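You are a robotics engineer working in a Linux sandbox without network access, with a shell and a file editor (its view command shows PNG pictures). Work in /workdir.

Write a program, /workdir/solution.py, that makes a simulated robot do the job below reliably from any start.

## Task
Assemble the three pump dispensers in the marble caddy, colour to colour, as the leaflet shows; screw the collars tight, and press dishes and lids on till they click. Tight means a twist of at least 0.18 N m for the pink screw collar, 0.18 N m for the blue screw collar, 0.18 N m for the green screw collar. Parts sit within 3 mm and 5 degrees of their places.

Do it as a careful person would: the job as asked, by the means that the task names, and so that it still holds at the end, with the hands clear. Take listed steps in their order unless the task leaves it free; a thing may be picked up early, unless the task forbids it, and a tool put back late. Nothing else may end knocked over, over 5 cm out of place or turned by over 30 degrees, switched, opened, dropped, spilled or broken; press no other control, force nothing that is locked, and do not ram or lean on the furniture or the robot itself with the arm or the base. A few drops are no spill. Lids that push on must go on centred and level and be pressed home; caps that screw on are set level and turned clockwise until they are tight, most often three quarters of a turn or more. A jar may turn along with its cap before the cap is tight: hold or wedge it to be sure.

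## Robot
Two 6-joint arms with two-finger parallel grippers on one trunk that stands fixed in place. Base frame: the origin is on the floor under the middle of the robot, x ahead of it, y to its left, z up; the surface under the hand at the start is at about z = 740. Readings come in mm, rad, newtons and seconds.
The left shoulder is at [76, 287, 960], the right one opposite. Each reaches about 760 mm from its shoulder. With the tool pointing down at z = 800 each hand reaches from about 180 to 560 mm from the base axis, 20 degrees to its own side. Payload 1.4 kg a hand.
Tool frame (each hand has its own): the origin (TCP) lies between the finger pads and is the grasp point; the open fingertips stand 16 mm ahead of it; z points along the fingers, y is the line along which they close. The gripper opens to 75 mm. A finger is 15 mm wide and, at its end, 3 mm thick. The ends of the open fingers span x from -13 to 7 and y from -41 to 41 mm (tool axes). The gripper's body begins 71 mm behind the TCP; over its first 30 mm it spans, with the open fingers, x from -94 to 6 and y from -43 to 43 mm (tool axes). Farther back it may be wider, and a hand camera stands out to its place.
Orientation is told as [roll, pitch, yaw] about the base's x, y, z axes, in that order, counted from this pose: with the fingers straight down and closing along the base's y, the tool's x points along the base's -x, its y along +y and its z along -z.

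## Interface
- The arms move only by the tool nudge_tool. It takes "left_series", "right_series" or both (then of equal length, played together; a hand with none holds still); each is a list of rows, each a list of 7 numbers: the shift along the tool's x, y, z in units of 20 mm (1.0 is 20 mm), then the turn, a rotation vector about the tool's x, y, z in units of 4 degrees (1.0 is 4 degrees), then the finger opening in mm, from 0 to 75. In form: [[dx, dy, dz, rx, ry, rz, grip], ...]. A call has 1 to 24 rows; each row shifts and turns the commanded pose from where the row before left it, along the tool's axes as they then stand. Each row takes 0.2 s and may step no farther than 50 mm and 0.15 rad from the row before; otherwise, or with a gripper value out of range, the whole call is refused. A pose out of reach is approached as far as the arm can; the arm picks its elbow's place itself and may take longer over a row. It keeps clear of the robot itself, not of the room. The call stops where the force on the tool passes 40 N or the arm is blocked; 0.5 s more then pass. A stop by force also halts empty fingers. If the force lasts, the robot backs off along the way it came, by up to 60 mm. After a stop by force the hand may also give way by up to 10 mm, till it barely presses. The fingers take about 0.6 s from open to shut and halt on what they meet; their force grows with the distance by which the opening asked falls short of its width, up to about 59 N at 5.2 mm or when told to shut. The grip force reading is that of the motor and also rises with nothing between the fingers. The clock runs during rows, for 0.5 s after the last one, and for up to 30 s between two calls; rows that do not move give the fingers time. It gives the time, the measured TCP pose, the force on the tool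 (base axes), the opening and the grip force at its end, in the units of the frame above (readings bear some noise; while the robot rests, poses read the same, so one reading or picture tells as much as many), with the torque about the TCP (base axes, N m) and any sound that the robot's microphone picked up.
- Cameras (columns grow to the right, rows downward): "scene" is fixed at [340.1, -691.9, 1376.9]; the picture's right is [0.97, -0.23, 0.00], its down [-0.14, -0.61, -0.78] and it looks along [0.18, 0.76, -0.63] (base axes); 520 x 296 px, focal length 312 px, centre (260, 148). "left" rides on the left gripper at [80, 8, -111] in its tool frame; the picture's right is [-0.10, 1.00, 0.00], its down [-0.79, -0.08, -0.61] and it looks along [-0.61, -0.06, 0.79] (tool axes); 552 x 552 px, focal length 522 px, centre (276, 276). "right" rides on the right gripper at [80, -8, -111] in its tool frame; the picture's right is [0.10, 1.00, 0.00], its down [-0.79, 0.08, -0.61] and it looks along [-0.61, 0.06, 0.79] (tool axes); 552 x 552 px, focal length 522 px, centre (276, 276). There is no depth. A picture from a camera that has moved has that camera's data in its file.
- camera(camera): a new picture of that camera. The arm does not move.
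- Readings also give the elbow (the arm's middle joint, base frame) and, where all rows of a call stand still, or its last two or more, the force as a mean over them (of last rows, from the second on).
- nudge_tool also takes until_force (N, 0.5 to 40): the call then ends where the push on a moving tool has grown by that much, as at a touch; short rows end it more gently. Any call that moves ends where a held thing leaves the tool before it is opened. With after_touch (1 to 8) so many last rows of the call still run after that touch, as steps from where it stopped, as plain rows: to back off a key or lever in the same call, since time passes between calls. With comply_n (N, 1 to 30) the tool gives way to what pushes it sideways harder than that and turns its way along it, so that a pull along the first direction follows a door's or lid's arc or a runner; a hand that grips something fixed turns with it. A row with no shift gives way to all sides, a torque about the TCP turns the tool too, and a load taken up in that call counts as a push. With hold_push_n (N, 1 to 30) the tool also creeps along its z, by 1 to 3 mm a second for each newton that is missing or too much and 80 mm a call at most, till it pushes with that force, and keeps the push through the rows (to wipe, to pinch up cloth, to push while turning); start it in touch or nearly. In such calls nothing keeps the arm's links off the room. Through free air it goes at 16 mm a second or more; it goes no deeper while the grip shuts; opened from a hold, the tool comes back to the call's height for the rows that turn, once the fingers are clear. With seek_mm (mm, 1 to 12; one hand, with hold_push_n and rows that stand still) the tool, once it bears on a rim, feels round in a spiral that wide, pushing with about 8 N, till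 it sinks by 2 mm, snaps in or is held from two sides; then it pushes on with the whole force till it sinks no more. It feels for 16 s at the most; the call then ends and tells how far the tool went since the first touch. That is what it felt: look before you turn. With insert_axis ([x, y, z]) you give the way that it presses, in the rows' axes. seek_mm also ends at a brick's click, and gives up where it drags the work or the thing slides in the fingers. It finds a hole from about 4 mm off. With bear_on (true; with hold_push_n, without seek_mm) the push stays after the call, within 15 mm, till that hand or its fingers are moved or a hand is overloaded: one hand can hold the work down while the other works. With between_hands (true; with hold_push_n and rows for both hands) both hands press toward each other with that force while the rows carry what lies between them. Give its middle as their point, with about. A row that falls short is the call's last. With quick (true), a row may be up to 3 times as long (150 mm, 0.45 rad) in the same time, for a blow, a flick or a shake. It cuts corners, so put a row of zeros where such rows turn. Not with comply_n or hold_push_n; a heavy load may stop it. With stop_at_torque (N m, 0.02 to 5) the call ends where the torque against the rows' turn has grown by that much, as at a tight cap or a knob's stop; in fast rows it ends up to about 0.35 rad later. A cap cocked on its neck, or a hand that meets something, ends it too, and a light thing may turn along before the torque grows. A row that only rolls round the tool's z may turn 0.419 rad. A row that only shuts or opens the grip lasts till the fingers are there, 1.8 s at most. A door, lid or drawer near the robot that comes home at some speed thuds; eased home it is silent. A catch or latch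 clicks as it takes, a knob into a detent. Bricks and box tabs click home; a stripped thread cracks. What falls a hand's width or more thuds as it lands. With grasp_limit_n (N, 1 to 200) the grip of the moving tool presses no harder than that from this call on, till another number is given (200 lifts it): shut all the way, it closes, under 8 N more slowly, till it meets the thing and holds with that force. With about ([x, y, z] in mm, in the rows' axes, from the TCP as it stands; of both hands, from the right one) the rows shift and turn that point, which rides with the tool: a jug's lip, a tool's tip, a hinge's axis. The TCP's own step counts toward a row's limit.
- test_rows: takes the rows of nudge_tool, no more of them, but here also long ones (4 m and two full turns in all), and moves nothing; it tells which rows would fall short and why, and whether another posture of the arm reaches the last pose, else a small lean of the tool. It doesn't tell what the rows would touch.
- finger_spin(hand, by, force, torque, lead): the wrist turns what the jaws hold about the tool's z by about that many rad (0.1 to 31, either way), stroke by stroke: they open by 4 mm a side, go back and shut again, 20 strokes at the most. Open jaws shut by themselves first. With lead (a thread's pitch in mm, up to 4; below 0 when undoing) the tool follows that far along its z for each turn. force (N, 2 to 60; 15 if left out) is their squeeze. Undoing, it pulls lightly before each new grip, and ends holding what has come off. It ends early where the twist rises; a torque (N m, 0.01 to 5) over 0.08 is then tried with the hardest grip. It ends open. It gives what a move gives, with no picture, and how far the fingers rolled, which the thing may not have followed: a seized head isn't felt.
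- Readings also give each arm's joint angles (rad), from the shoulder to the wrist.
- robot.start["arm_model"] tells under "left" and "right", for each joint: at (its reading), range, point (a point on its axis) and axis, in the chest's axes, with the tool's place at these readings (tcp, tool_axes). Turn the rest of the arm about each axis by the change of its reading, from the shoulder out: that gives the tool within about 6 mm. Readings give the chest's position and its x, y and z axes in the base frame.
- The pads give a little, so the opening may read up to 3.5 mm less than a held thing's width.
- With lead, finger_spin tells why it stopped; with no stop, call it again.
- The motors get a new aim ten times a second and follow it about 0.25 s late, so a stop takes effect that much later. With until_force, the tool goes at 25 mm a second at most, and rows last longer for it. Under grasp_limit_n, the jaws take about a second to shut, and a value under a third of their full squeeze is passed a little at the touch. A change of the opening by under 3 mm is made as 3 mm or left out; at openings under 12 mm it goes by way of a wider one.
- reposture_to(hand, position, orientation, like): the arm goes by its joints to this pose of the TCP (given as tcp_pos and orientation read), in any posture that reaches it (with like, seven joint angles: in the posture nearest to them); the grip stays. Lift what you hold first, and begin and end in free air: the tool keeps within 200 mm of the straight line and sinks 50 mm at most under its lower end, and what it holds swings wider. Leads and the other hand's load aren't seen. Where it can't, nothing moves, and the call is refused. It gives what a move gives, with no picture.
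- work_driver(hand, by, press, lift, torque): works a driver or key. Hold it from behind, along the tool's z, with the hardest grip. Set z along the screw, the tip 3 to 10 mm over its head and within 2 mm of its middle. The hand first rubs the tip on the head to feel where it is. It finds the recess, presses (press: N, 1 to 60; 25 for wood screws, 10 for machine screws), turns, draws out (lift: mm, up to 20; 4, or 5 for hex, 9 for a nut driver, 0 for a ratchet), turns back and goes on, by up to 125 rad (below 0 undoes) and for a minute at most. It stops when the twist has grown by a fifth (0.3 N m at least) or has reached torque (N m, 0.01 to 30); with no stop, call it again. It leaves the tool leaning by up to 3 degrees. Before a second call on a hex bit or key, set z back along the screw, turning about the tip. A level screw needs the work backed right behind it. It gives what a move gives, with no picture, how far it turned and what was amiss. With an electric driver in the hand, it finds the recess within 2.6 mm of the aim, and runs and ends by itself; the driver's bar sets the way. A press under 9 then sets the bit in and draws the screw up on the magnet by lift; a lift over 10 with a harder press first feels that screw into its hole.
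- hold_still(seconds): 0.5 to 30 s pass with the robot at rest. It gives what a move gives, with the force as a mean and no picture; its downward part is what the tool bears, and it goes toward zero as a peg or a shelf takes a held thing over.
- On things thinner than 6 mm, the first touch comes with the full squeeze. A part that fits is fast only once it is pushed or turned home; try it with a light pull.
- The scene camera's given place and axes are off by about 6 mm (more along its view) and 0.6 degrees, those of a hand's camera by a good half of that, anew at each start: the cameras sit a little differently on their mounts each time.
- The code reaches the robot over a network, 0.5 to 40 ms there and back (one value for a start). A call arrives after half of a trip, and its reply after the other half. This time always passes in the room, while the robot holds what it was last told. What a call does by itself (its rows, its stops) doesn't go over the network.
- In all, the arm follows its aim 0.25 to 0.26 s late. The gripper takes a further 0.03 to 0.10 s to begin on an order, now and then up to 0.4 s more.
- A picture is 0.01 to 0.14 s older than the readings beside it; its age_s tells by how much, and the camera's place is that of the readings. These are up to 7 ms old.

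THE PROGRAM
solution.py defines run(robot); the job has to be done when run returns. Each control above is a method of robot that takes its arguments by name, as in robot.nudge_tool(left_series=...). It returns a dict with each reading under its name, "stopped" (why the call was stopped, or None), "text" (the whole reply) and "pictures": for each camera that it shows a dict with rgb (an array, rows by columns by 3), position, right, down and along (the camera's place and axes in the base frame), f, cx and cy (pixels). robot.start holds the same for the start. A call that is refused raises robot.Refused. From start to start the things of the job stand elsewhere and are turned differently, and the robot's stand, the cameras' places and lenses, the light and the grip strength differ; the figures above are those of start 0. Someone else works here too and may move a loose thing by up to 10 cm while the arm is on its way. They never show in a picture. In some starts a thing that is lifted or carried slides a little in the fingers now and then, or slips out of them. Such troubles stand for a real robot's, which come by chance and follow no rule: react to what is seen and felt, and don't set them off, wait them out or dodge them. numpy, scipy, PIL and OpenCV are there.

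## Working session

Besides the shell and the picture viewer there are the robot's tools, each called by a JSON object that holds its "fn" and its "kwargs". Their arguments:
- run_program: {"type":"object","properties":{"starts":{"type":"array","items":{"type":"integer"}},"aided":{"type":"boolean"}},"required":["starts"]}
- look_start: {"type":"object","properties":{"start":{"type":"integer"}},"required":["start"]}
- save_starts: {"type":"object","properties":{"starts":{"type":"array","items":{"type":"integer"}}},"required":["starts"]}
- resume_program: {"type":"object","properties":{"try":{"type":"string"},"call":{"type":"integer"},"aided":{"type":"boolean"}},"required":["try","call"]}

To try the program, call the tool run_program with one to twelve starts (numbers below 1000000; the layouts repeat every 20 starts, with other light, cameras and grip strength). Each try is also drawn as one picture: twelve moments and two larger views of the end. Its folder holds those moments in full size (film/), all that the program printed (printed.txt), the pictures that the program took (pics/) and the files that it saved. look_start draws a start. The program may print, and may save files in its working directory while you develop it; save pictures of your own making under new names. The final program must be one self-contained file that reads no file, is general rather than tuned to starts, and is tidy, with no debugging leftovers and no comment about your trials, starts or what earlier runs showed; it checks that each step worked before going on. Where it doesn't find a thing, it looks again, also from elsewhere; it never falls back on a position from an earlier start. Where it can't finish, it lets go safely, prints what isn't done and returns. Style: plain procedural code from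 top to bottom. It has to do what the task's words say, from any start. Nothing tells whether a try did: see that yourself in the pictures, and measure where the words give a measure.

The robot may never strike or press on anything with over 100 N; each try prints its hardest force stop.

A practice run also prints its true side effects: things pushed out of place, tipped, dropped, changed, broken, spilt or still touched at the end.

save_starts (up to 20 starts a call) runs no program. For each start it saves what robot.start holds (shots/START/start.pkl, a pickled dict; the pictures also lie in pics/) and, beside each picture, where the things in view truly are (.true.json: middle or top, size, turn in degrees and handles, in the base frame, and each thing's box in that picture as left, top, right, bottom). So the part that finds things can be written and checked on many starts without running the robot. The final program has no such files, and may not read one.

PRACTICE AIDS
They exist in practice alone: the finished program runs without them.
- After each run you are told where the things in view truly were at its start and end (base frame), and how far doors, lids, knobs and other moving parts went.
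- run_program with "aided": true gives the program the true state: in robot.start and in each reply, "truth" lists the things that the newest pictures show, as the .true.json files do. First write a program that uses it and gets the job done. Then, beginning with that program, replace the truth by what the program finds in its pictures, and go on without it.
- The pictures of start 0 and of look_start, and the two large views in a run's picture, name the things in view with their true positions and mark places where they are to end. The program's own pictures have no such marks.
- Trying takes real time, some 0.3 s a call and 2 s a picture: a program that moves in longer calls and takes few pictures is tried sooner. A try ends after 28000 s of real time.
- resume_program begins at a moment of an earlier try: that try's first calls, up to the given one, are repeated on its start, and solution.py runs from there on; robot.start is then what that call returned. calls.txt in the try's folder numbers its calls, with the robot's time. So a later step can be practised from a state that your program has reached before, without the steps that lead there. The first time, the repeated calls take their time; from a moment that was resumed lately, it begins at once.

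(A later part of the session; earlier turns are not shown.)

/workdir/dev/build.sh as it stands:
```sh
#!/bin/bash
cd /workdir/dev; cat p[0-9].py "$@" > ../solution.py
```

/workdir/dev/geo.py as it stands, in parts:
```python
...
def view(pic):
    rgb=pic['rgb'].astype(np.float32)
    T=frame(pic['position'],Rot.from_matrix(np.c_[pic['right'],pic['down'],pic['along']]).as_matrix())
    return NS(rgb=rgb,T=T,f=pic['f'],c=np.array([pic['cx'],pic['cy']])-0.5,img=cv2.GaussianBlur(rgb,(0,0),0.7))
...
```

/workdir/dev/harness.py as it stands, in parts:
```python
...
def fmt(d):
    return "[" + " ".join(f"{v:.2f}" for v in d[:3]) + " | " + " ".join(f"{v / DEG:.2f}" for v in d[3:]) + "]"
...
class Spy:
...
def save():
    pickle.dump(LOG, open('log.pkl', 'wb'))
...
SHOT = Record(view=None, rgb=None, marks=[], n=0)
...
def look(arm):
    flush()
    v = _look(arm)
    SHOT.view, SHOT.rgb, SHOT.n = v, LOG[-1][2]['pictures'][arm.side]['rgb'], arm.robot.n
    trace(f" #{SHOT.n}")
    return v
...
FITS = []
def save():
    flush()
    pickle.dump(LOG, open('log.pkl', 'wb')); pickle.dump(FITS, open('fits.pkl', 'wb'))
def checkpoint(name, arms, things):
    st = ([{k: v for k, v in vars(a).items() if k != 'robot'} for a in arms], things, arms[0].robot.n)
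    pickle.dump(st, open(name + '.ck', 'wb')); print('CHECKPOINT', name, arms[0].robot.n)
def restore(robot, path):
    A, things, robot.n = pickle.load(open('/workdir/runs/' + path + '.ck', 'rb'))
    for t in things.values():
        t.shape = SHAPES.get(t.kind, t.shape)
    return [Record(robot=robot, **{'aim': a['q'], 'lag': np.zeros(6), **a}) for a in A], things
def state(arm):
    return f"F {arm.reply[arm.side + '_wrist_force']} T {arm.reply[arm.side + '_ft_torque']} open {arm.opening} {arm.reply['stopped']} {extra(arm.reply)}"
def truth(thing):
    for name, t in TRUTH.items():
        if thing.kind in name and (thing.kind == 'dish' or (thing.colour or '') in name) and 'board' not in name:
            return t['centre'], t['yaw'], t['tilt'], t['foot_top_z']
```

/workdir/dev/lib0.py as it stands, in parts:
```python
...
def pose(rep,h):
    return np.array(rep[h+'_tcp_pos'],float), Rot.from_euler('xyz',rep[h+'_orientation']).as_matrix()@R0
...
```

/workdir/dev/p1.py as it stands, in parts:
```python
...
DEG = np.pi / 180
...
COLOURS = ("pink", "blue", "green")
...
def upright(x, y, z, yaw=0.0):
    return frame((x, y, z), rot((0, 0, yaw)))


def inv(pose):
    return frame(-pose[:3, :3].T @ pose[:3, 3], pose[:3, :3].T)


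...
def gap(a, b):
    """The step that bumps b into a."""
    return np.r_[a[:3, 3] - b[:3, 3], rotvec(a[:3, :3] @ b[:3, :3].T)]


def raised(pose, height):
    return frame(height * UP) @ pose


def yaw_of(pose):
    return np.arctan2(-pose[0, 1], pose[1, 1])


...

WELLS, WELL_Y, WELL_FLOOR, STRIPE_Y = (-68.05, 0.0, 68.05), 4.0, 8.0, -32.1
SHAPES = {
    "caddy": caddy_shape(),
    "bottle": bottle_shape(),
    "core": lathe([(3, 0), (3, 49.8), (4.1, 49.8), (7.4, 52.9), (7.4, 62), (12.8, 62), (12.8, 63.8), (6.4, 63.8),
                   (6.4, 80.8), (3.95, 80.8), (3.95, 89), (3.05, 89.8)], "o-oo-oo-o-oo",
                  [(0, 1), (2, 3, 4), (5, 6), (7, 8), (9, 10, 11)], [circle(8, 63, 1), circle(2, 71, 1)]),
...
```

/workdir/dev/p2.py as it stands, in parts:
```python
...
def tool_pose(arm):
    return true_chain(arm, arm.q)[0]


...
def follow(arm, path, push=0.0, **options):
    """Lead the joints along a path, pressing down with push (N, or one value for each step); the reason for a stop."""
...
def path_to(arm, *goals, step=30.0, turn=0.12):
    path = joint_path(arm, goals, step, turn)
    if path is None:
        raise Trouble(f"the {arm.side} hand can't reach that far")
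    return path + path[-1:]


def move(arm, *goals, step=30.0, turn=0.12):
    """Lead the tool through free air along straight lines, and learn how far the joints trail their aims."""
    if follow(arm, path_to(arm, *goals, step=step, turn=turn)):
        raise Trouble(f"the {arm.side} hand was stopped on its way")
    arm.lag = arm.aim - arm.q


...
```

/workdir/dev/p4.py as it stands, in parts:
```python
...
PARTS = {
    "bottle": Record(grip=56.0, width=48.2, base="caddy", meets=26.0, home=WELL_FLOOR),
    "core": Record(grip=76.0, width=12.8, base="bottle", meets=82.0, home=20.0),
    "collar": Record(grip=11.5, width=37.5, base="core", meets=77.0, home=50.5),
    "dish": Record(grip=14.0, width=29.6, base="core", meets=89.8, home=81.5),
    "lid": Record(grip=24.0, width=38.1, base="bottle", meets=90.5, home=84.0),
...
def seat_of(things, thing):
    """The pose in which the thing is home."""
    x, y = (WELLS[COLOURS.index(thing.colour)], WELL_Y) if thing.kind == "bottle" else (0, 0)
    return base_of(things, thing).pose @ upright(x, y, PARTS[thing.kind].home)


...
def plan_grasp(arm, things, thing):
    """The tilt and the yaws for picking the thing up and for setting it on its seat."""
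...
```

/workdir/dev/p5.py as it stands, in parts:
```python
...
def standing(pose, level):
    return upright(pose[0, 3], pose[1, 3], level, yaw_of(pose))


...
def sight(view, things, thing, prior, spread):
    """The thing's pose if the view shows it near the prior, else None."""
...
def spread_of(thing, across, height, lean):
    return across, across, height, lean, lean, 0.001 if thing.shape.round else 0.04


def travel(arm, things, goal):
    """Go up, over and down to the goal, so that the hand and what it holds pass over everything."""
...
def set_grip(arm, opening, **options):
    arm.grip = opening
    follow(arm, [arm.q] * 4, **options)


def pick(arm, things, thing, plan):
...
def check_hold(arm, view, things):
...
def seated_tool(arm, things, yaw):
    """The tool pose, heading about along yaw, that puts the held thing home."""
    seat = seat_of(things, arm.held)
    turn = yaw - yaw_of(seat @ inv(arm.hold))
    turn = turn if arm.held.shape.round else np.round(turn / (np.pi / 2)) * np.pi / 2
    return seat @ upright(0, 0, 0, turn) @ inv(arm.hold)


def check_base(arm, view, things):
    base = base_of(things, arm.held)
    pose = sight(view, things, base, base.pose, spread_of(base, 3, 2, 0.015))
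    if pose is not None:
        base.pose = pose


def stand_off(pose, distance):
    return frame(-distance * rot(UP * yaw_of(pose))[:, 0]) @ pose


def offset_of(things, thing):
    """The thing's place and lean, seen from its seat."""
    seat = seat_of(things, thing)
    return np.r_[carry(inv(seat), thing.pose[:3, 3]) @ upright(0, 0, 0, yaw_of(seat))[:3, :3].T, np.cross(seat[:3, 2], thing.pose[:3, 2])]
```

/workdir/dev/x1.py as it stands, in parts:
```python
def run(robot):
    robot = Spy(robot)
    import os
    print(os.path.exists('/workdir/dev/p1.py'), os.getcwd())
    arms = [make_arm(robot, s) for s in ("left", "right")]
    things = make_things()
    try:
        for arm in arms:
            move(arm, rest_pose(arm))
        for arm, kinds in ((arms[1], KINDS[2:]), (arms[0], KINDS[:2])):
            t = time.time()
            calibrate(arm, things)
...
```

```bash
cd /workdir && cat dev/p4.py dev/p5.py dev/harness.py
```

```text
# ---------------------------------------------------------------- planning
# Per kind: the height on the part at which it is gripped, its width there, what it goes
# onto, and its height over that thing's foot when it first meets it and when it is home.

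PARTS = {
    "bottle": Record(grip=56.0, width=48.2, base="caddy", meets=26.0, home=WELL_FLOOR),
    "core": Record(grip=76.0, width=12.8, base="bottle", meets=82.0, home=20.0),
    "collar": Record(grip=11.5, width=37.5, base="core", meets=77.0, home=50.5),
    "dish": Record(grip=14.0, width=29.6, base="core", meets=89.8, home=81.5),
    "lid": Record(grip=24.0, width=38.1, base="bottle", meets=90.5, home=84.0),
}


def grasp_pose(thing, pose, tilt, yaw):
    axes = hand_axes(tilt, yaw)
    return frame(carry(pose, PARTS[thing.kind].grip * UP) - axes @ PINCH, axes)


def base_of(things, thing):
    kind = PARTS[thing.kind].base
    return things["caddy"] if kind == "caddy" else things[kind, thing.colour]


def seat_of(things, thing):
    """The pose in which the thing is home."""
    x, y = (WELLS[COLOURS.index(thing.colour)], WELL_Y) if thing.kind == "bottle" else (0, 0)
    return base_of(things, thing).pose @ upright(x, y, PARTS[thing.kind].home)


def hand_points(opening):
    """Points on the fingers, the gripper's body and the camera, in the tool frame, each with a radius."""
    finger = np.array([(0, 1.5, 13, 3), (-15, 1.5, 2, 2), (3, 4, -10, 4), (-30, 2, -14, 2), (-3, 9, -37, 9), (-55, 4, -45, 5)])
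    fingers = [finger * (1, side, 1, 1) + (0, side * opening / 2, 0, 0) for side in (-1, 1)]
    body = [(x, y, -91, 20) for x in (-14, -44, -74) for y in (-40, 0, 40)]
    return np.vstack([*fingers, body, [(45, 0, -120, 12), (83, 0, -115, 22)]])


def distances(things, points, spared):
    """How far, at least, each point is from all known things but the spared ones."""
    least = points[:, 2] - BOARD_Z + 8
    for other in things.values():
        if other.pose is not None and not any(other is thing for thing in spared):
            local = carry(inv(other.pose), points)
            for planes in other.shape.solids:
                least = np.minimum(least, (local @ planes[:, :3].T + planes[:, 3]).max(1))
    return least


def stance_cost(arm, things, thing, pose, tool, opening, spared):
    """How cramped the hand is at a tool pose, and how much of the part at pose is hidden from its camera."""
    hand = hand_points(opening)
    room = (distances(things, carry(tool, hand[:, :3]), spared) - hand[:, 3]).min()
    eye = Record(pose=tool @ arm.mount, screens=[])
    axis = carry(pose, np.linspace(0.3, 1, 5)[:, None] * thing.shape.height * UP)
    screens = [(o.shape, o.pose, 8.0) for o in things.values() if o.pose is not None and not any(o is t for t in spared)]
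    return np.inf if room < 3 else 30 / min(room, 20) + 4 * screened(eye, axis, screens).mean()


def reach_cost(arm, tools):
    """How near to its limits the arm comes at these tool poses."""
    q, worst = np.array([arm.sign * -bearing(arm, tools[0][:3, 3]), 0.8, 1.3, 0.5, 1.57, 0]), 0.0
    for tool in tools:
        q = solve_joints(arm, tool, q)
        if q is None:
            return np.inf
        spare = min((q - arm.limits[:, 0]).min(), (arm.limits[:, 1] - q).min(), q[2] - 0.4, 2.65 - q[2])
        if spare < 0.08:
            return np.inf
        worst = max(worst, 0.5 / spare)
    return worst


def headings(arm, thing, pose):
    """The tool yaws at which the thing at pose can be held."""
    middle = bearing(arm, pose[:3, 3])
    if thing.shape.round:
        return middle + np.arange(-90, 91, 15) * DEG
    nearest = middle + (yaw_of(pose) - middle + np.pi / 4) % (np.pi / 2) - np.pi / 4
    return nearest + np.array([-90, 0, 90]) * DEG


def safe_height(things, held):
    """The level that clears all that stands on the table."""
    return 15 + max(thing.pose[2, 3] + thing.shape.height for thing in things.values()
                    if thing.pose is not None and thing is not held)


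def best_heading(arm, things, thing, pose, tilt, spared, swings=(0,)):
    """The cost and the tool yaw of the best way to hold the thing at pose with this tilt."""
    lift, options = max(safe_height(things, thing) - pose[2, 3], 40) + 8, []
    for yaw in headings(arm, thing, pose):
        tools = [grasp_pose(thing, pose, tilt, yaw + swing) for swing in swings]
        cost = max(stance_cost(arm, things, thing, pose, tool, PARTS[thing.kind].width + 12, spared) for tool in tools)
        if cost < np.inf:
            cost += reach_cost(arm, tools + [raised(grasp_pose(thing, pose, tilt, yaw), lift)])
        options.append((cost + abs(yaw - bearing(arm, pose[:3, 3])), yaw))
    return min(options)


def plan_grasp(arm, things, thing):
    """The tilt and the yaws for picking the thing up and for setting it on its seat."""
    seat, options = seat_of(things, thing), []
    spared = [thing] + [other for other in things.values() if other.fitted and other.colour == thing.colour] + [things["caddy"]]
    swings = (-30 * DEG, 0, 30 * DEG) if thing.kind == "collar" else (0,)
    for tilt in np.arange(15, 56, 5) * DEG:
        place_cost, place_yaw = best_heading(arm, things, thing, seat, tilt, spared, swings)
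        if place_cost < np.inf:
            pick_cost, pick_yaw = best_heading(arm, things, thing, thing.pose, tilt, [thing])
            options.append(Record(cost=pick_cost + place_cost + 4 * tilt, tilt=tilt, pick_yaw=pick_yaw, place_yaw=place_yaw))
    plan = min(options, key=lambda option: option.cost, default=None)
    if plan is None or plan.cost == np.inf:
        raise Trouble(f"no way to hold the {thing.name}")
    return plan

# ---------------------------------------------------------------- handling

def standing(pose, level):
    return upright(pose[0, 3], pose[1, 3], level, yaw_of(pose))


def level_of(thing):
    return min(LEVELS.get(thing.kind, (BOARD_Z, TABLE_Z)), key=lambda level: abs(level - thing.pose[2, 3]))


def sight(view, things, thing, prior, spread):
    """The thing's pose if the view shows it near the prior, else None."""
    screens = screens_for(things, thing)
    fit = locate(view, thing.shape, prior, spread, screens)
    share = tint_share(view, thing.shape, fit.pose, thing.tint, screens)
    trace("   ", thing.name, f"q {fit.quality:.2f} n {fit.support:.0f} tint {share:.2f}", fmt(gap(fit.pose, prior)), "sd", fmt(np.sqrt(np.diag(fit.doubt))))
    return fit.pose if fit.quality > 0.55 else None


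def spread_of(thing, across, height, lean):
    return across, across, height, lean, lean, 0.001 if thing.shape.round else 0.04


def travel(arm, things, goal):
    """Go up, over and down to the goal, so that the hand and what it holds pass over everything."""
    here = tool_pose(arm)
    hang = 20 if arm.held is None else here[2, 3] - (here @ arm.hold)[2, 3]
    level = safe_height(things, arm.held) + hang
    above = [raised(pose, max(0, level - pose[2, 3])) for pose in (here, goal)]
    move(arm, *above, goal)


def set_grip(arm, opening, **options):
    arm.grip = opening
    follow(arm, [arm.q] * 4, **options)


def pick(arm, things, thing, plan):
    part = PARTS[thing.kind]
    arm.grip = min(part.width + 22, 75)
    travel(arm, things, raised(grasp_pose(thing, thing.pose, plan.tilt, plan.pick_yaw), 50))
    for height in (20, 0, 0, 0):
        pose = sight(look(arm), things, thing, standing(thing.pose, level_of(thing)), spread_of(thing, 4, 2, 0.01))
        if pose is None:
            raise Trouble(f"lost sight of the {thing.name}")
        thing.pose = pose
        goal = grasp_pose(thing, pose, plan.tilt, plan.pick_yaw if thing.shape.round else min(headings(arm, thing, pose), key=lambda yaw: abs(yaw - plan.pick_yaw)))
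        trace("  to grasp", fmt(gap(goal, tool_pose(arm))))
        if np.linalg.norm(gap(goal, tool_pose(arm))[:3]) < 1.8:
            break
        move(arm, raised(goal, height), step=5)
    set_grip(arm, 0, grasp_limit_n=40)
    trace("  shut", arm.opening, arm.reply[arm.side + "_grip_force"], extra(arm.reply))
    arm.held, arm.hold = thing, inv(tool_pose(arm)) @ thing.pose
    check_hold(arm, look(arm), things)
    move(arm, raised(tool_pose(arm), 45), step=6)
    check_hold(arm, look(arm), things)


def check_hold(arm, view, things):
    thing, tool = arm.held, tool_pose(arm)
    thing.pose = tool @ arm.hold
    pose = sight(view, things, thing, thing.pose, spread_of(thing, 2, 2, 0.03))
    if pose is None:
        raise Trouble(f"the {thing.name} is not in the hand")
    thing.pose, arm.hold = pose, inv(tool) @ pose


def seated_tool(arm, things, yaw):
    """The tool pose, heading about along yaw, that puts the held thing home."""
    seat = seat_of(things, arm.held)
    turn = yaw - yaw_of(seat @ inv(arm.hold))
    turn = turn if arm.held.shape.round else np.round(turn / (np.pi / 2)) * np.pi / 2
    return seat @ upright(0, 0, 0, turn) @ inv(arm.hold)


def check_base(arm, view, things):
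    base = base_of(things, arm.held)
    pose = sight(view, things, base, base.pose, spread_of(base, 3, 2, 0.015))
    if pose is not None:
        base.pose = pose


def stand_off(pose, distance):
    return frame(-distance * rot(UP * yaw_of(pose))[:, 0]) @ pose


def offset_of(things, thing):
    """The thing's place and lean, seen from its seat."""
    seat = seat_of(things, thing)
    return np.r_[carry(inv(seat), thing.pose[:3, 3]) @ upright(0, 0, 0, yaw_of(seat))[:3, :3].T, np.cross(seat[:3, 2], thing.pose[:3, 2])]


# ---------------------------------------------------------------- dev harness
import pickle, time, sys
np.set_printoptions(precision=2, suppress=True, linewidth=170)
LOG = []
TRUTH = {}
def fmt(d):
    return "[" + " ".join(f"{v:.2f}" for v in d[:3]) + " | " + " ".join(f"{v / DEG:.2f}" for v in d[3:]) + "]"
def extra(rep):
    return [l for l in rep['text'].split('\n') if not l.startswith(('left_', 'right_', 'chest', 'clock', 'stops so far', 'stopped')) and 'joints allow' not in l]
class Spy:
    def __init__(s, robot):
        s.robot, s.start, s.Refused, s.n = robot, robot.start, robot.Refused, 0
    def __getattr__(s, name):
        def call(**kw):
            rep = getattr(s.robot, name)(**kw)
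            s.n += 1; rep['n'] = s.n
            for t in rep.get('truth') or []:
                TRUTH[t['name']] = t
            LOG.append((name, kw, rep))
            return rep
        return call
def save():
    pickle.dump(LOG, open('log.pkl', 'wb'))
def trace(*a):
    print(*a)
_locate, _look = locate, look
SHOT = Record(view=None, rgb=None, marks=[], n=0)
def flush():
    if SHOT.view is not None and SHOT.marks:
        im = cv2.resize(SHOT.rgb, None, fx=2, fy=2, interpolation=cv2.INTER_CUBIC)
        for at, col in SHOT.marks:
            for p in at:
                cv2.circle(im, tuple(np.round(((p + 0.5) * 2 - 0.5) * 8).astype(int)), 7, col, -1, cv2.LINE_AA, 3)
        cv2.imwrite(f"ov{SHOT.n:04d}.jpg", im[:830][::-1, ::-1, ::-1])
    SHOT.marks = []
def look(arm):
    flush()
    v = _look(arm)
    SHOT.view, SHOT.rgb, SHOT.n = v, LOG[-1][2]['pictures'][arm.side]['rgb'], arm.robot.n
    trace(f" #{SHOT.n}")
    return v
def locate(view, shape, prior, spread, screens=(), tries=3):
    f = _locate(view, shape, prior, spread, screens, tries)
    SHOT.marks.append((outline(view, shape, f.pose, screens)[1], (255, 255, 0) if f.quality > 0.55 else (255, 0, 0)))
    FITS.append((SHOT.n, [k for k, s in SHAPES.items() if s is shape], view.pose, prior, spread, [([k for k, s in SHAPES.items() if s is a] or a, b, c) for a, b, c in list(view.screens)[1:] + list(screens)], view.screens[0][1] if view.screens else None, f.pose, f.quality))
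    return f
FITS = []
def save():
    flush()
    pickle.dump(LOG, open('log.pkl', 'wb')); pickle.dump(FITS, open('fits.pkl', 'wb'))
def checkpoint(name, arms, things):
    st = ([{k: v for k, v in vars(a).items() if k != 'robot'} for a in arms], things, arms[0].robot.n)
    pickle.dump(st, open(name + '.ck', 'wb')); print('CHECKPOINT', name, arms[0].robot.n)
def restore(robot, path):
    A, things, robot.n = pickle.load(open('/workdir/runs/' + path + '.ck', 'rb'))
    for t in things.values():
        t.shape = SHAPES.get(t.kind, t.shape)
    return [Record(robot=robot, **{'aim': a['q'], 'lag': np.zeros(6), **a}) for a in A], things
def state(arm):
    return f"F {arm.reply[arm.side + '_wrist_force']} T {arm.reply[arm.side + '_ft_torque']} open {arm.opening} {arm.reply['stopped']} {extra(arm.reply)}"
def truth(thing):
    for name, t in TRUTH.items():
        if thing.kind in name and (thing.kind == 'dish' or (thing.colour or '') in name) and 'board' not in name:
            return t['centre'], t['yaw'], t['tilt'], t['foot_top_z']
```

```bash
cd /workdir && cat dev/x4.py dev/x5.py dev/x6.py dev/x7.py dev/ov.py; ls runs; ls runs/014_start0 | head -30
```

```text
def setup(robot):
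    arms = [make_arm(robot, s) for s in ("left", "right")]
    things = make_things()
    for arm in arms:
        move(arm, rest_pose(arm))
        note_reply(arm, robot.hold_still(seconds=1.0))
        arm.given_mount = arm.mount = inv(read_pose(arm.reply, arm.side)) @ picture_pose(robot.camera(camera=arm.side)["pictures"][arm.side])
    for arm, kinds in ((arms[1], KINDS[2:]), (arms[0], KINDS[:2])):
        calibrate(arm, things)
        move(arm, raised(tool_pose(arm), 100))
        survey(arm, things, kinds)
        move(arm, rest_pose(arm))
    add_rail(things)
    checkpoint('setup', arms, things)
    return arms, things
def run(robot):
    robot = Spy(robot)
    try:
        arms, things = setup(robot)
        arm = arms[0]
        for kind in KINDS[:2]:
          for c in COLOURS[::-1]:
            thing = things[kind, c]; part = PARTS[kind]
            plan = plan_grasp(arm, things, thing); print(thing.name, plan)
            pick(arm, things, thing, plan)
            over = part.meets - part.home
            travel(arm, things, raised(seated_tool(arm, things, plan.place_yaw), over + 25))
            for h in (over + 20, over + 4, over - 6, 10, -3):
                v = look(arm); check_hold(arm, v, things); check_base(arm, v, things)
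                print('  OFF', fmt(offset_of(things, thing)), state(arm))
                follow(arm, joint_path(arm, [raised(seated_tool(arm, things, plan.place_yaw), h)] * 2, 4, 0.1), until_force=12)
            v = look(arm); check_hold(arm, v, things); check_base(arm, v, things)
            print('  OFF', fmt(offset_of(things, thing)), state(arm))
            set_grip(arm, part.width + 12); arm.held = None; thing.fitted = True
            move(arm, raised(tool_pose(arm), 40), step=8)
            thing.pose = seat_of(things, thing)
            sight(look(arm), things, thing, thing.pose, spread_of(thing, 2, 2, 0.02)); print(truth(thing))
            checkpoint(kind + c, arms, things)
    except Trouble as e:
        print('TROUBLE', e)
    finally:
        save()
def run(robot):
    robot = Spy(robot)
    try:
        arms, things = restore(robot, '009_start0/bottlepink')
        arm = arms[0]
        for kind in KINDS[1:2]:
          for c in COLOURS[::-1]:
            thing = things[kind, c]; part = PARTS[kind]
            plan = plan_grasp(arm, things, thing); print(thing.name, plan)
            pick(arm, things, thing, plan)
            over = part.meets - part.home
            travel(arm, things, stand_off(raised(seated_tool(arm, things, plan.place_yaw), over + 20), 70))
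            v = look(arm); check_hold(arm, v, things); check_base(arm, v, things)
            move(arm, raised(seated_tool(arm, things, plan.place_yaw), over + 20), step=15)
            for h in (over - 8, 25, -4):
                v = look(arm); check_hold(arm, v, things); check_base(arm, v, things)
                print('  OFF', fmt(offset_of(things, thing)), state(arm))
                follow(arm, joint_path(arm, [raised(seated_tool(arm, things, plan.place_yaw), h)] * 2, 4, 0.1), until_force=12)
            v = look(arm); check_hold(arm, v, things); check_base(arm, v, things)
            print('  OFF', fmt(offset_of(things, thing)), state(arm))
            set_grip(arm, part.width + 22); arm.held = None; thing.fitted = True
            move(arm, raised(tool_pose(arm), 30), step=8)
            thing.pose = seat_of(things, thing)
            v = look(arm); b = base_of(things, thing); b.pose = sight(v, things, b, b.pose, spread_of(b, 2, 2, 0.02)); thing.pose = seat_of(things, thing)
            sight(v, things, thing, thing.pose, spread_of(thing, 2, 2, 0.02)); print(truth(thing))
        travel(arm, things, rest_pose(arm))
        arm = arms[1]
        thing = things['collar', 'pink']
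        plan = plan_grasp(arm, things, thing); print(thing.name, plan)
        pick(arm, things, thing, plan)
        travel(arm, things, stand_off(raised(seated_tool(arm, things, plan.place_yaw), 55), 60))
        v = look(arm); check_hold(arm, v, things)
        b = things['bottle', 'pink']; b.pose = sight(v, things, b, b.pose, spread_of(b, 4, 3, 0.02)); things['core', 'pink'].pose = seat_of(things, things['core', 'pink'])
        check_base(arm, v, things)
        checkpoint('collar', arms, things)
    except Trouble as e:
        print('TROUBLE', e)
    finally:
        save()
def both(arm, things):
    thing = arm.held
    v = look(arm); check_hold(arm, v, things)
    b = things['bottle', thing.colour]; p = sight(v, things, b, b.pose, spread_of(b, 3, 2, 0.02))
    if p is not None: b.pose = p
    c = things['core', thing.colour]; c.pose = seat_of(things, c)
    p = sight(v, things, c, c.pose, spread_of(c, 0.4, 0.3, 0.005))
    if p is not None: c.pose = p
    print('  OFF', fmt(offset_of(things, thing)), state(arm))
def run(robot):
    robot = Spy(robot)
    try:
        arms, things = restore(robot, '011_start0/collar')
        arm = arms[1]; thing = arm.held; yaw = 44 * DEG + 30 * DEG
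        move(arm, raised(seated_tool(arm, things, yaw), 55), step=15)
        for h in (42, 24, 12, 0, -2):
            both(arm, things)
            follow(arm, joint_path(arm, [raised(seated_tool(arm, things, yaw), h)] * 2, 4, 0.1), until_force=10)
        both(arm, things)
        checkpoint('set', arms, things)
        for k in range(9):
            here = tool_pose(arm); seat = seat_of(things, thing)
            poses = [seat @ upright(0, 0, -0.1 * j, -j * 6 * DEG) @ inv(seat) @ here for j in range(1, 11)]
            follow(arm, joint_path(arm, poses + poses[-1:], 10, 0.12), stop_at_torque=0.3)
            print('TURN', (yaw_of(tool_pose(arm)) - yaw_of(here)) / DEG, truth(thing))
            both(arm, things)
            if arm.reply['stopped'] or extra(arm.reply): break
            set_grip(arm, 48); arm.held = None
            goal = grasp_pose(thing, thing.pose, 35 * DEG, yaw)
            move(arm, goal, step=10); move(arm, goal, step=10)
            v = look(arm); thing.pose = sight(v, things, thing, thing.pose, spread_of(thing, 2, 2, 0.02))
            print('   regrip', fmt(gap(tool_pose(arm), goal)))
            set_grip(arm, 0); arm.held, arm.hold = thing, inv(tool_pose(arm)) @ thing.pose
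        checkpoint('turned', arms, things)
    except Trouble as e:
        print('TROUBLE', e)
    finally:
        save()
def both(arm, things):
    thing = arm.held
    v = look(arm); check_hold(arm, v, things)
    b = things['bottle', thing.colour]; p = sight(v, things, b, b.pose, spread_of(b, 3, 2, 0.02))
    if p is not None: b.pose = p
    c = things['core', thing.colour]; c.pose = seat_of(things, c)
    print('  OFF', fmt(offset_of(things, thing)), state(arm))
def run(robot):
    global trace
    trace = lambda *a: None
    robot = Spy(robot)
    try:
        arms, things = restore(robot, '012_start0/turned')
        arm = arms[1]; thing = arm.held; yaw = 74 * DEG
        q0 = arm.q; z0 = tool_pose(arm)
        for f in (12, 14, 16, 18, 0):
            follow(arm, [q0] * 6, f); print('PUSH', f, fmt(gap(tool_pose(arm), z0)), (arm.q - q0) / DEG, state(arm))
        both(arm, things)
        for k in range(10):
            seat = standing(things['bottle', 'pink'].pose, thing.pose[2, 3]); seat[:2, 3] = things['bottle', 'pink'].pose[:2, 3]
            start = seat @ upright(0, 0, 0, yaw_of(tool_pose(arm)) - yaw_of(seat @ inv(arm.hold))) @ inv(arm.hold)
            for a in range(0, 60, 6 if k > 2 else 20):
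                n = 6 if k > 2 else 20
                poses = [seat @ upright(0, 0, 0, -j * DEG) @ inv(seat) @ start for j in np.linspace(a, a + n, 4)[1:]]
                follow(arm, path_to(arm, *poses, step=20, turn=0.14), 4)
                lag = (yaw_of(tool_pose(arm)) - yaw_of(poses[-1])) / DEG
                print('  turn', a + n, f'lag {lag:.2f}', state(arm))
                if lag > 4 or arm.reply['stopped'] or extra(arm.reply): break
            follow(arm, [arm.q] * 3)
            both(arm, things); print(truth(thing), truth(things['bottle', 'pink']), truth(things['caddy']))
            if lag > 4 or arm.reply['stopped'] or extra(arm.reply): break
            set_grip(arm, 48); arm.held = None
            goal = grasp_pose(thing, thing.pose, 35 * DEG, yaw)
            move(arm, goal, step=10)
            v = look(arm); thing.pose = sight(v, things, thing, thing.pose, spread_of(thing, 2, 2, 0.02))
            b = things['bottle', thing.colour]; b.pose = sight(v, things, b, b.pose, spread_of(b, 3, 2, 0.02))
            print('   regrip', fmt(gap(tool_pose(arm), goal)))
            set_grip(arm, 0); arm.held, arm.hold = thing, inv(tool_pose(arm)) @ thing.pose
            checkpoint(f'turn{k}', arms, things)
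        checkpoint('tight', arms, things)
    except Trouble as e:
        print('TROUBLE', e)
    finally:
        save()
import sys,glob; from mont import mont; from PIL import Image; import numpy as np
run=glob.glob('/workdir/runs/'+sys.argv[1]+'*')[0]; ns=sys.argv[2].split(',')
def get(n):
    if n[0]=='r':
        import pickle; L=pickle.load(open(run+'/log.pkl','rb')); p=[l for l in L if l[0]=='camera' and l[2].get('n')==int(n[1:])][0][2]['pictures']; return np.array(Image.fromarray(list(p.values())[0]['rgb'][:415][::-1,::-1]).resize((1104,830),Image.BICUBIC))
    return np.array(Image.open(f'{run}/ov{int(n):04d}.jpg'))
mont([get(n) for n in ns],cols=min(len(ns),2 if len(ns)<=4 else 3),rot=False,size=int(sys.argv[3]) if len(sys.argv)>3 else (760 if len(ns)<=4 else 552))
002_start9
003_start0
004_start3
005_start6
006_start0
007_start1
008_start1
008_start2
009_start0
010_start0
011_start0
012_start0
013_start0
014_start0
calls.txt
film
film.png
fits.pkl
log.pkl
ov0293.jpg
ov0298.jpg
ov0301.jpg
ov0307.jpg
ov0310.jpg
ov0316.jpg
ov0319.jpg
ov0332.jpg
pics
printed.txt
solution.py
turn0.ck
turn1.ck
turn2.ck
```

View /workdir/start0/pics/000_scene.png

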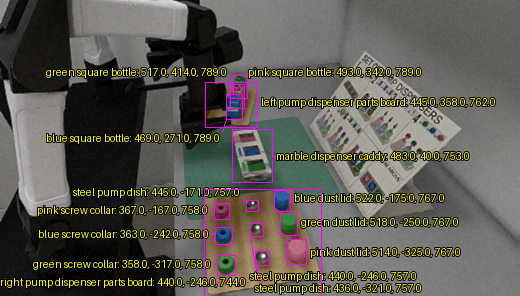

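```bash
cd /workdir && tail -22 runs/014_start0/printed.txt | cut -c1-220; ./py dev/ov.py 014 319,332,r319,r332
```

```text
  OFF [0.42 0.07 2.46 | -0.15 -0.12 -0.00] F [-1.6, -2.0, 0.4] T [-0.02, 0.01, -0.03] open 37.0 None []
([489.0, 106.0, 832.0], -45.0, 2, [822.0, 843.0]) ([488.0, 107.0, 790.0], 180.0, 2, [748.0, 832.0]) ([483.0, 40.0, 753.0], -90.0, 0, [740.0, 766.0])
   regrip [1.75 0.47 0.66 | 0.42 -0.39 0.01]
CHECKPOINT turn1 311
  turn 20 lag 0.90 F [0.3, 0.6, 6.0] T [-0.1, -0.07, 0.06] open 37.0 None []
  turn 40 lag 0.78 F [-1.9, -2.1, 3.8] T [-0.02, -0.1, 0.06] open 37.0 None []
  turn 60 lag 0.75 F [-0.5, -2.1, 4.0] T [-0.04, -0.12, 0.06] open 37.0 None []
  OFF [1.00 0.27 1.64 | -0.16 -0.11 0.00] F [-1.4, -0.8, -0.7] T [-0.05, -0.03, -0.01] open 37.0 None []
([489.0, 106.0, 832.0], -103.0, 2, [821.0, 843.0]) ([488.0, 107.0, 790.0], 180.0, 2, [748.0, 832.0]) ([483.0, 40.0, 753.0], -90.0, 0, [740.0, 766.0])
   regrip [1.20 -1.56 -0.81 | 0.04 -0.07 -0.32]
CHECKPOINT turn2 320
  turn 6 lag 1.03 F [1.8, 2.8, 4.3] T [-0.05, -0.04, 0.09] open 37.0 None []
  turn 12 lag 1.19 F [0.3, 1.0, 4.8] T [-0.06, -0.05, 0.07] open 37.0 None []
  turn 18 lag 1.40 F [-0.2, 0.2, 4.8] T [-0.04, -0.06, 0.08] open 37.0 None []
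  turn 24 lag 1.93 F [0.4, 1.2, 5.2] T [-0.04, -0.12, 0.14] open 37.0 None []
  turn 30 lag 3.04 F [-0.4, 0.6, 4.7] T [-0.03, -0.18, 0.32] open 37.0 None []
  turn 36 lag 3.52 F [-1.8, -2.5, 3.1] T [0.01, -0.1, 0.48] open 36.8 None []
  turn 42 lag 3.57 F [-0.1, -1.4, 2.9] T [0.01, -0.08, 0.42] open 37.0 None []
  turn 48 lag 3.43 F [-0.2, -1.5, 1.9] T [-0.01, -0.09, 0.43] open 37.0 None []
  turn 54 lag 3.36 F [-0.4, -1.2, 3.0] T [-0.01, -0.07, 0.39] open 37.0 None []
  turn 60 lag 3.66 F [0.1, -1.2, 3.2] T [0.04, -0.06, 0.47] open 37.0 None []
TROUBLE the pink collar is not in the hand
```

View /tmp/a.png

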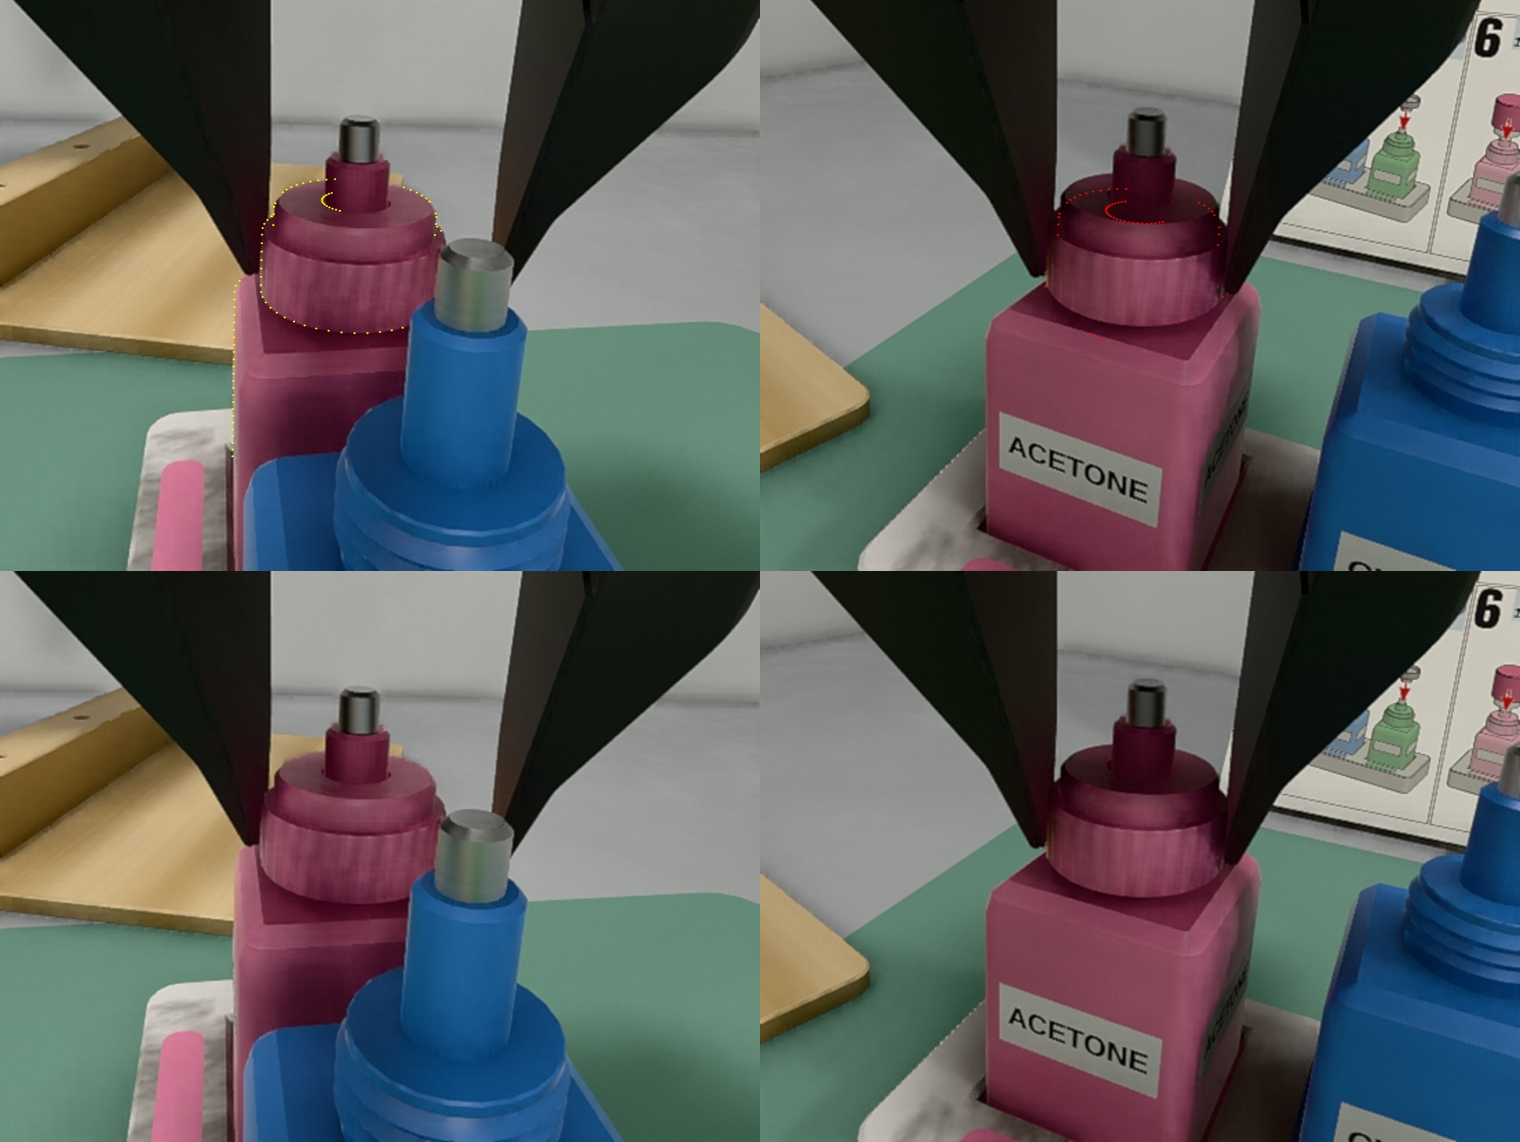

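```bash
cd /workdir
./py - <<'E'
import re
p=open('dev/p1.py').read()
p=p.replace('''WELLS, WELL_Y, WELL_FLOOR, STRIPE_Y =''','''def joined(shape, part, height):
    """The shape with a part fitted onto it at a height."""
    edges = part.edges + np.eye(part.edges.shape[1])[2] * height
    solids = [np.c_[planes[:, :3], planes[:, 3] - planes[:, 2] * height] for planes in part.solids]
    return Record(**{**vars(shape), "edges": np.vstack([shape.edges, edges]), "solids": shape.solids + solids,
                     "height": max(shape.height, part.height + height)})


WELLS, WELL_Y, WELL_FLOOR, STRIPE_Y =''')
open('dev/p1.py','w').write(p)
p=open('dev/p4.py').read()
p=p.replace('''    "collar": Record(grip=11.5, width=37.5, base="core", meets=77.0, home=50.5),
    "dish": Record(grip=14.0, width=29.6, base="core", meets=89.8, home=81.5),
    "lid": Record(grip=24.0, width=38.1, base="bottle", meets=90.5, home=84.0),''','''    "collar": Record(grip=11.5, width=37.5, base="bottle", meets=97.0, home=72.0),
    "dish": Record(grip=14.0, width=29.6, base="bottle", meets=109.8, home=101.5),
    "lid": Record(grip=24.0, width=38.1, base="bottle", meets=119.5, home=85.3),''')
open('dev/p4.py','w').write(p)
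p=open('dev/harness.py').read()
p=p.replace('''        t.shape = SHAPES.get(t.kind, t.shape)
''','''        if not t.fitted: t.shape = SHAPES.get(t.kind, t.shape)
''')
p=p.replace('''    FITS.append((SHOT.n, [k for k, s in SHAPES.items() if s is shape], view.pose, prior, spread, [([k for k, s in SHAPES.items() if s is a] or a, b, c) for a, b, c in list(view.screens)[1:] + list(screens)], view.screens[0][1] if view.screens else None, f.pose, f.quality))''','''    FITS.append((SHOT.n, shape, view.pose, prior, spread, list(view.screens) + list(screens), f.pose, f.quality))''')
open('dev/harness.py','w').write(p)
E
cat > dev/x8.py <<'E'
def merge(things, thing):
    b = things['bottle', thing.colour]
    b.shape = joined(b.shape, thing.shape, PARTS[thing.kind].home); thing.fitted, thing.pose = True, None
def both(arm, things):
    v = look(arm); check_hold(arm, v, things); check_base(arm, v, things)
    print('  OFF', fmt(offset_of(things, arm.held)), state(arm))
def run(robot):
    robot = Spy(robot)
    try:
        arms, things = restore(robot, '014_start0/turn2')
        arm = arms[1]; thing = arm.held
        for c in COLOURS: merge(things, things['core', c])
        seat = standing(things['bottle', 'pink'].pose, thing.pose[2, 3])
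        start = seat @ upright(0, 0, 0, yaw_of(tool_pose(arm)) - yaw_of(seat @ inv(arm.hold))) @ inv(arm.hold)
        poses = [seat @ upright(0, 0, 0, -j * DEG) @ inv(seat) @ start for j in np.linspace(0, 60, 21)[1:]]
        follow(arm, path_to(arm, *poses, step=20, turn=0.14), 4, stop_at_torque=0.25)
        print('turned', (yaw_of(tool_pose(arm)) - yaw_of(start)) / DEG, state(arm))
        follow(arm, [arm.q] * 3)
        set_grip(arm, 52); arm.held = None
        move(arm, raised(tool_pose(arm), 40), step=8)
        v = look(arm); b = things['bottle', 'pink']; thing.pose = seat_of(things, thing)
        b.pose = sight(v, things, b, b.pose, spread_of(b, 3, 2, 0.02))
        thing.pose = sight(v, things, thing, seat_of(things, thing), spread_of(thing, 1, 2, 0.02))
        print('  OFF', fmt(offset_of(things, thing)), truth(thing))
        merge(things, thing)
        thing = things['dish', 'pink']; part = PARTS['dish']
        plan = plan_grasp(arm, things, thing); print(thing.name, plan)
        pick(arm, things, thing, plan)
        over = part.meets - part.home
        travel(arm, things, stand_off(raised(seated_tool(arm, things, plan.place_yaw), over + 20), 50))
        both(arm, things)
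        move(arm, raised(seated_tool(arm, things, plan.place_yaw), over + 22), step=15)
        both(arm, things)
        checkpoint('dishover', arms, things)
        follow(arm, path_to(arm, raised(seated_tool(arm, things, plan.place_yaw), over + 2), step=4))
        both(arm, things)
        checkpoint('dishnear', arms, things)
        goal = raised(seated_tool(arm, things, plan.place_yaw), over - 2)
        path = path_to(arm, goal, step=2)
        for f in (2, 5, 8, 11, 14, 17):
            follow(arm, path if f == 2 else [path[-1]] * 4, f); print('PUSH', f, fmt(gap(tool_pose(arm), goal)), state(arm))
            both(arm, things)
        print(arm.reply['text'])
        follow(arm, [arm.q] * 4)
        both(arm, things)
        checkpoint('dishpressed', arms, things)
    except Trouble as e:
        print('TROUBLE', e)
    finally:
        save()
E
dev/build.sh harness.py x8.py
```

```text
(no output)
```

{"fn": "resume_program", "kwargs": {"try": "014_start0", "call": 320, "aided": true}}

```text
start 0: the program ran to its end; ended at 462 s after 35 calls; force stops 0; side effects: pump dish0 is still touched; picture: runs/015_start0/film.png
truly, at the start (base frame, mm): marble dispenser caddy middle [483.0, 40.0, 753.0], turned -90.0 degrees; pink square bottle middle [493.0, 342.0, 789.0], turned -108.0 degrees; pink pump core middle [365.0, 306.0, 795.0], turned -108.0 degrees; blue square bottle middle [469.0, 271.0, 789.0], turned -108.0 degrees; green square bottle middle [517.0, 414.0, 789.0], turned -108.0 degrees; pink screw collar middle [367.0, -167.0, 758.0], turned -93.0 degrees; steel pump dish middle [445.0, -171.0, 757.0], turned -93.0 degrees; pink dust lid middle [514.0, -325.0, 767.0], turned -93.0 degrees; blue screw collar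 middle [363.0, -242.0, 758.0], turned -93.0 degrees; steel pump dish middle [440.0, -246.0, 757.0], turned -93.0 degrees; blue dust lid middle [522.0, -175.0, 767.0], turned -93.0 degrees; green screw collar middle [358.0, -317.0, 758.0], turned -93.0 degrees; steel pump dish middle [436.0, -321.0, 757.0], turned -93.0 degrees; green dust lid middle [518.0, -250.0, 767.0], turned -93.0 degrees; right pump dispenser parts board middle [440.0, -246.0, 744.0], turned -93.0 degrees; left pump dispenser parts board middle [445.0, 358.0, 762.0], turned -108.0 degrees
truly, at the end (base frame, mm): marble dispenser caddy middle [483.0, 40.0, 753.0], turned -90.0 degrees; pink square bottle middle [487.0, 108.0, 789.0], turned 180.0 degrees; pink pump core middle [488.0, 108.0, 813.0], turned -135.0 degrees; blue square bottle middle [487.0, 40.0, 789.0], turned 180.0 degrees; blue pump core middle [487.0, 39.0, 813.0], turned -163.0 degrees; green square bottle middle [487.0, -28.0, 789.0], turned -90.0 degrees; green pump core middle [487.0, -28.0, 813.0], turned -160.0 degrees; pink screw collar middle [487.0, 108.0, 831.0], turned -131.0 degrees; steel pump dish middle [488.0, 108.0, 859.0], turned -69.0 degrees; pink dust lid middle [514.0, -325.0, 767.0], turned -93.0 degrees; blue screw collar middle [363.0, -242.0, 758.0], turned -93.0 degrees; steel pump dish middle [440.0, -246.0, 757.0], turned -93.0 degrees; blue dust lid middle [522.0, -175.0, 767.0], turned -93.0 degrees; green screw collar middle [358.0, -317.0, 758.0], turned -93.0 degrees; steel pump dish middle [436.0, -321.0, 757.0], turned -93.0 degrees; green dust lid middle [518.0, -250.0, 767.0], turned -93.0 degrees
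19 | 0.25 0.21 0.48]
  OFF [0.07 -0.71 0.10 | 0.05 -0.26 0.00] F [-0.4, 0.1, 11.7] T [0.08, -0.14, -0.04] open 28.5 None ['heard: snap']
PUSH 14 [-3.49 -1.59 -10.49 | -1.34 0.83 0.31] F [1.4, 0.9, 12.6] T [0.02, -0.1, 0.02] open 28.5 None []
 #351
    pink dish q 0.90 n 57 tint 1.00 [0.09 0.05 -0.03 | 0.00 -0.08 0.00] sd [0.49 0.55 0.31 | 0.38 0.35 0.06]
    pink bottle q 0.85 n 136 tint 1.00 [-2.02 -0.94 -1.26 | -0.22 0.20 0.12] sd [0.25 0.31 0.18 | 0.24 0.21 0.46]
  OFF [0.15 -0.66 0.05 | 0.06 -0.35 0.01] F [1.4, 0.9, 12.6] T [0.02, -0.1, 0.02] open 28.5 None []
PUSH 17 [0.48 0.48 -5.86 | -0.38 -0.15 0.04] F [0.4, 0.5, -0.9] T [0.01, -0.02, -0.03] open 28.5 stopped in row 4 (right hand): the arm was blocked; the commanded pose is now the measured one []
 #353
    pink dish q 0.86 n 49 tint 1.00 [-0.01 0.03 -0.03 | -0.41 0.59 0.00] sd [0.62 0.66 0.34 | 0.43 0.37 0.06]
    pink bottle q 0.83 n 133 tint 1.00 [4.25 2.56 4.25 | 0.02 -0.08 -0.13] sd [0.26 0.31 0.19 | 0.24 0.22 0.51]
  OFF [0.23 -0.59 0.09 | 0.55 -0.64 0.00] F [0.4, 0.5, -0.9] T [0.01, -0.02, -0.03] open 28.5 stopped in row 4 (right hand): the arm was blocked; the commanded pose is now the measured one []
clock: 459.9
left_tcp_pos: [295.2, 328.9, 993.4]
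left_orientation: [-0.025, -0.187, -0.014]
left_wrist_force: [-0.3, -0.8, 0.6]
left_mean force: [0.25, -0.12, 0.19]
left_ft_torque: [0.03, -0.07, 0.01]
left_opening: 34.8
left_grip_force: 0.0
left_joint angles: [-0.131, -0.134, 0.0, 1.881, 1.213, 1.52, -0.143]
left_elbow: [45.0, 297.9, 1222.1]
right_tcp_pos: [484.0, 106.2, 873.2]
right_orientation: [0.0, -0.607, 0.775]
right_wrist_force: [0.4, 0.5, -0.9]
right_mean force: [-0.15, -0.34, 15.3]
right_ft_torque: [0.01, -0.02, -0.03]
right_opening: 28.5
right_grip_force: 34.9
right_joint angles: [0.763, 0.951, 0.0, 0.932, 0.653, 1.564, -0.01]
right_elbow: [230.1, -137.8, 1113.1]
right joints allow a turn about the tool's z of: [2.094, -2.094]
chest position: [0.2, 0.1, 959.9]
chest axes: [[1.0, 0.0, 0.0], [0.0, 1.0, 0.0], [0.0, 0.0, 1.0]]
stops so far: 1
stopped in row 4 (right hand): the arm was blocked; the commanded pose is now the measured one
 #355
    pink dish q 0.86 n 55 tint 1.00 [-0.29 -0.26 0.17 | 0.01 0.06 -0.00] sd [0.53 0.58 0.31 | 0.41 0.35 0.06]
    pink bottle q 0.84 n 131 tint 1.00 [0.20 -0.43 0.12 | 0.20 -0.12 -0.01] sd [0.25 0.31 0.18 | 0.24 0.21 0.47]
  OFF [0.01 -0.75 0.17 | 0.33 -0.39 -0.00] F [0.8, -0.8, 0.4] T [0.09, -0.05, 0.02] open 28.5 None []
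CHECKPOINT dishpressed 355
```

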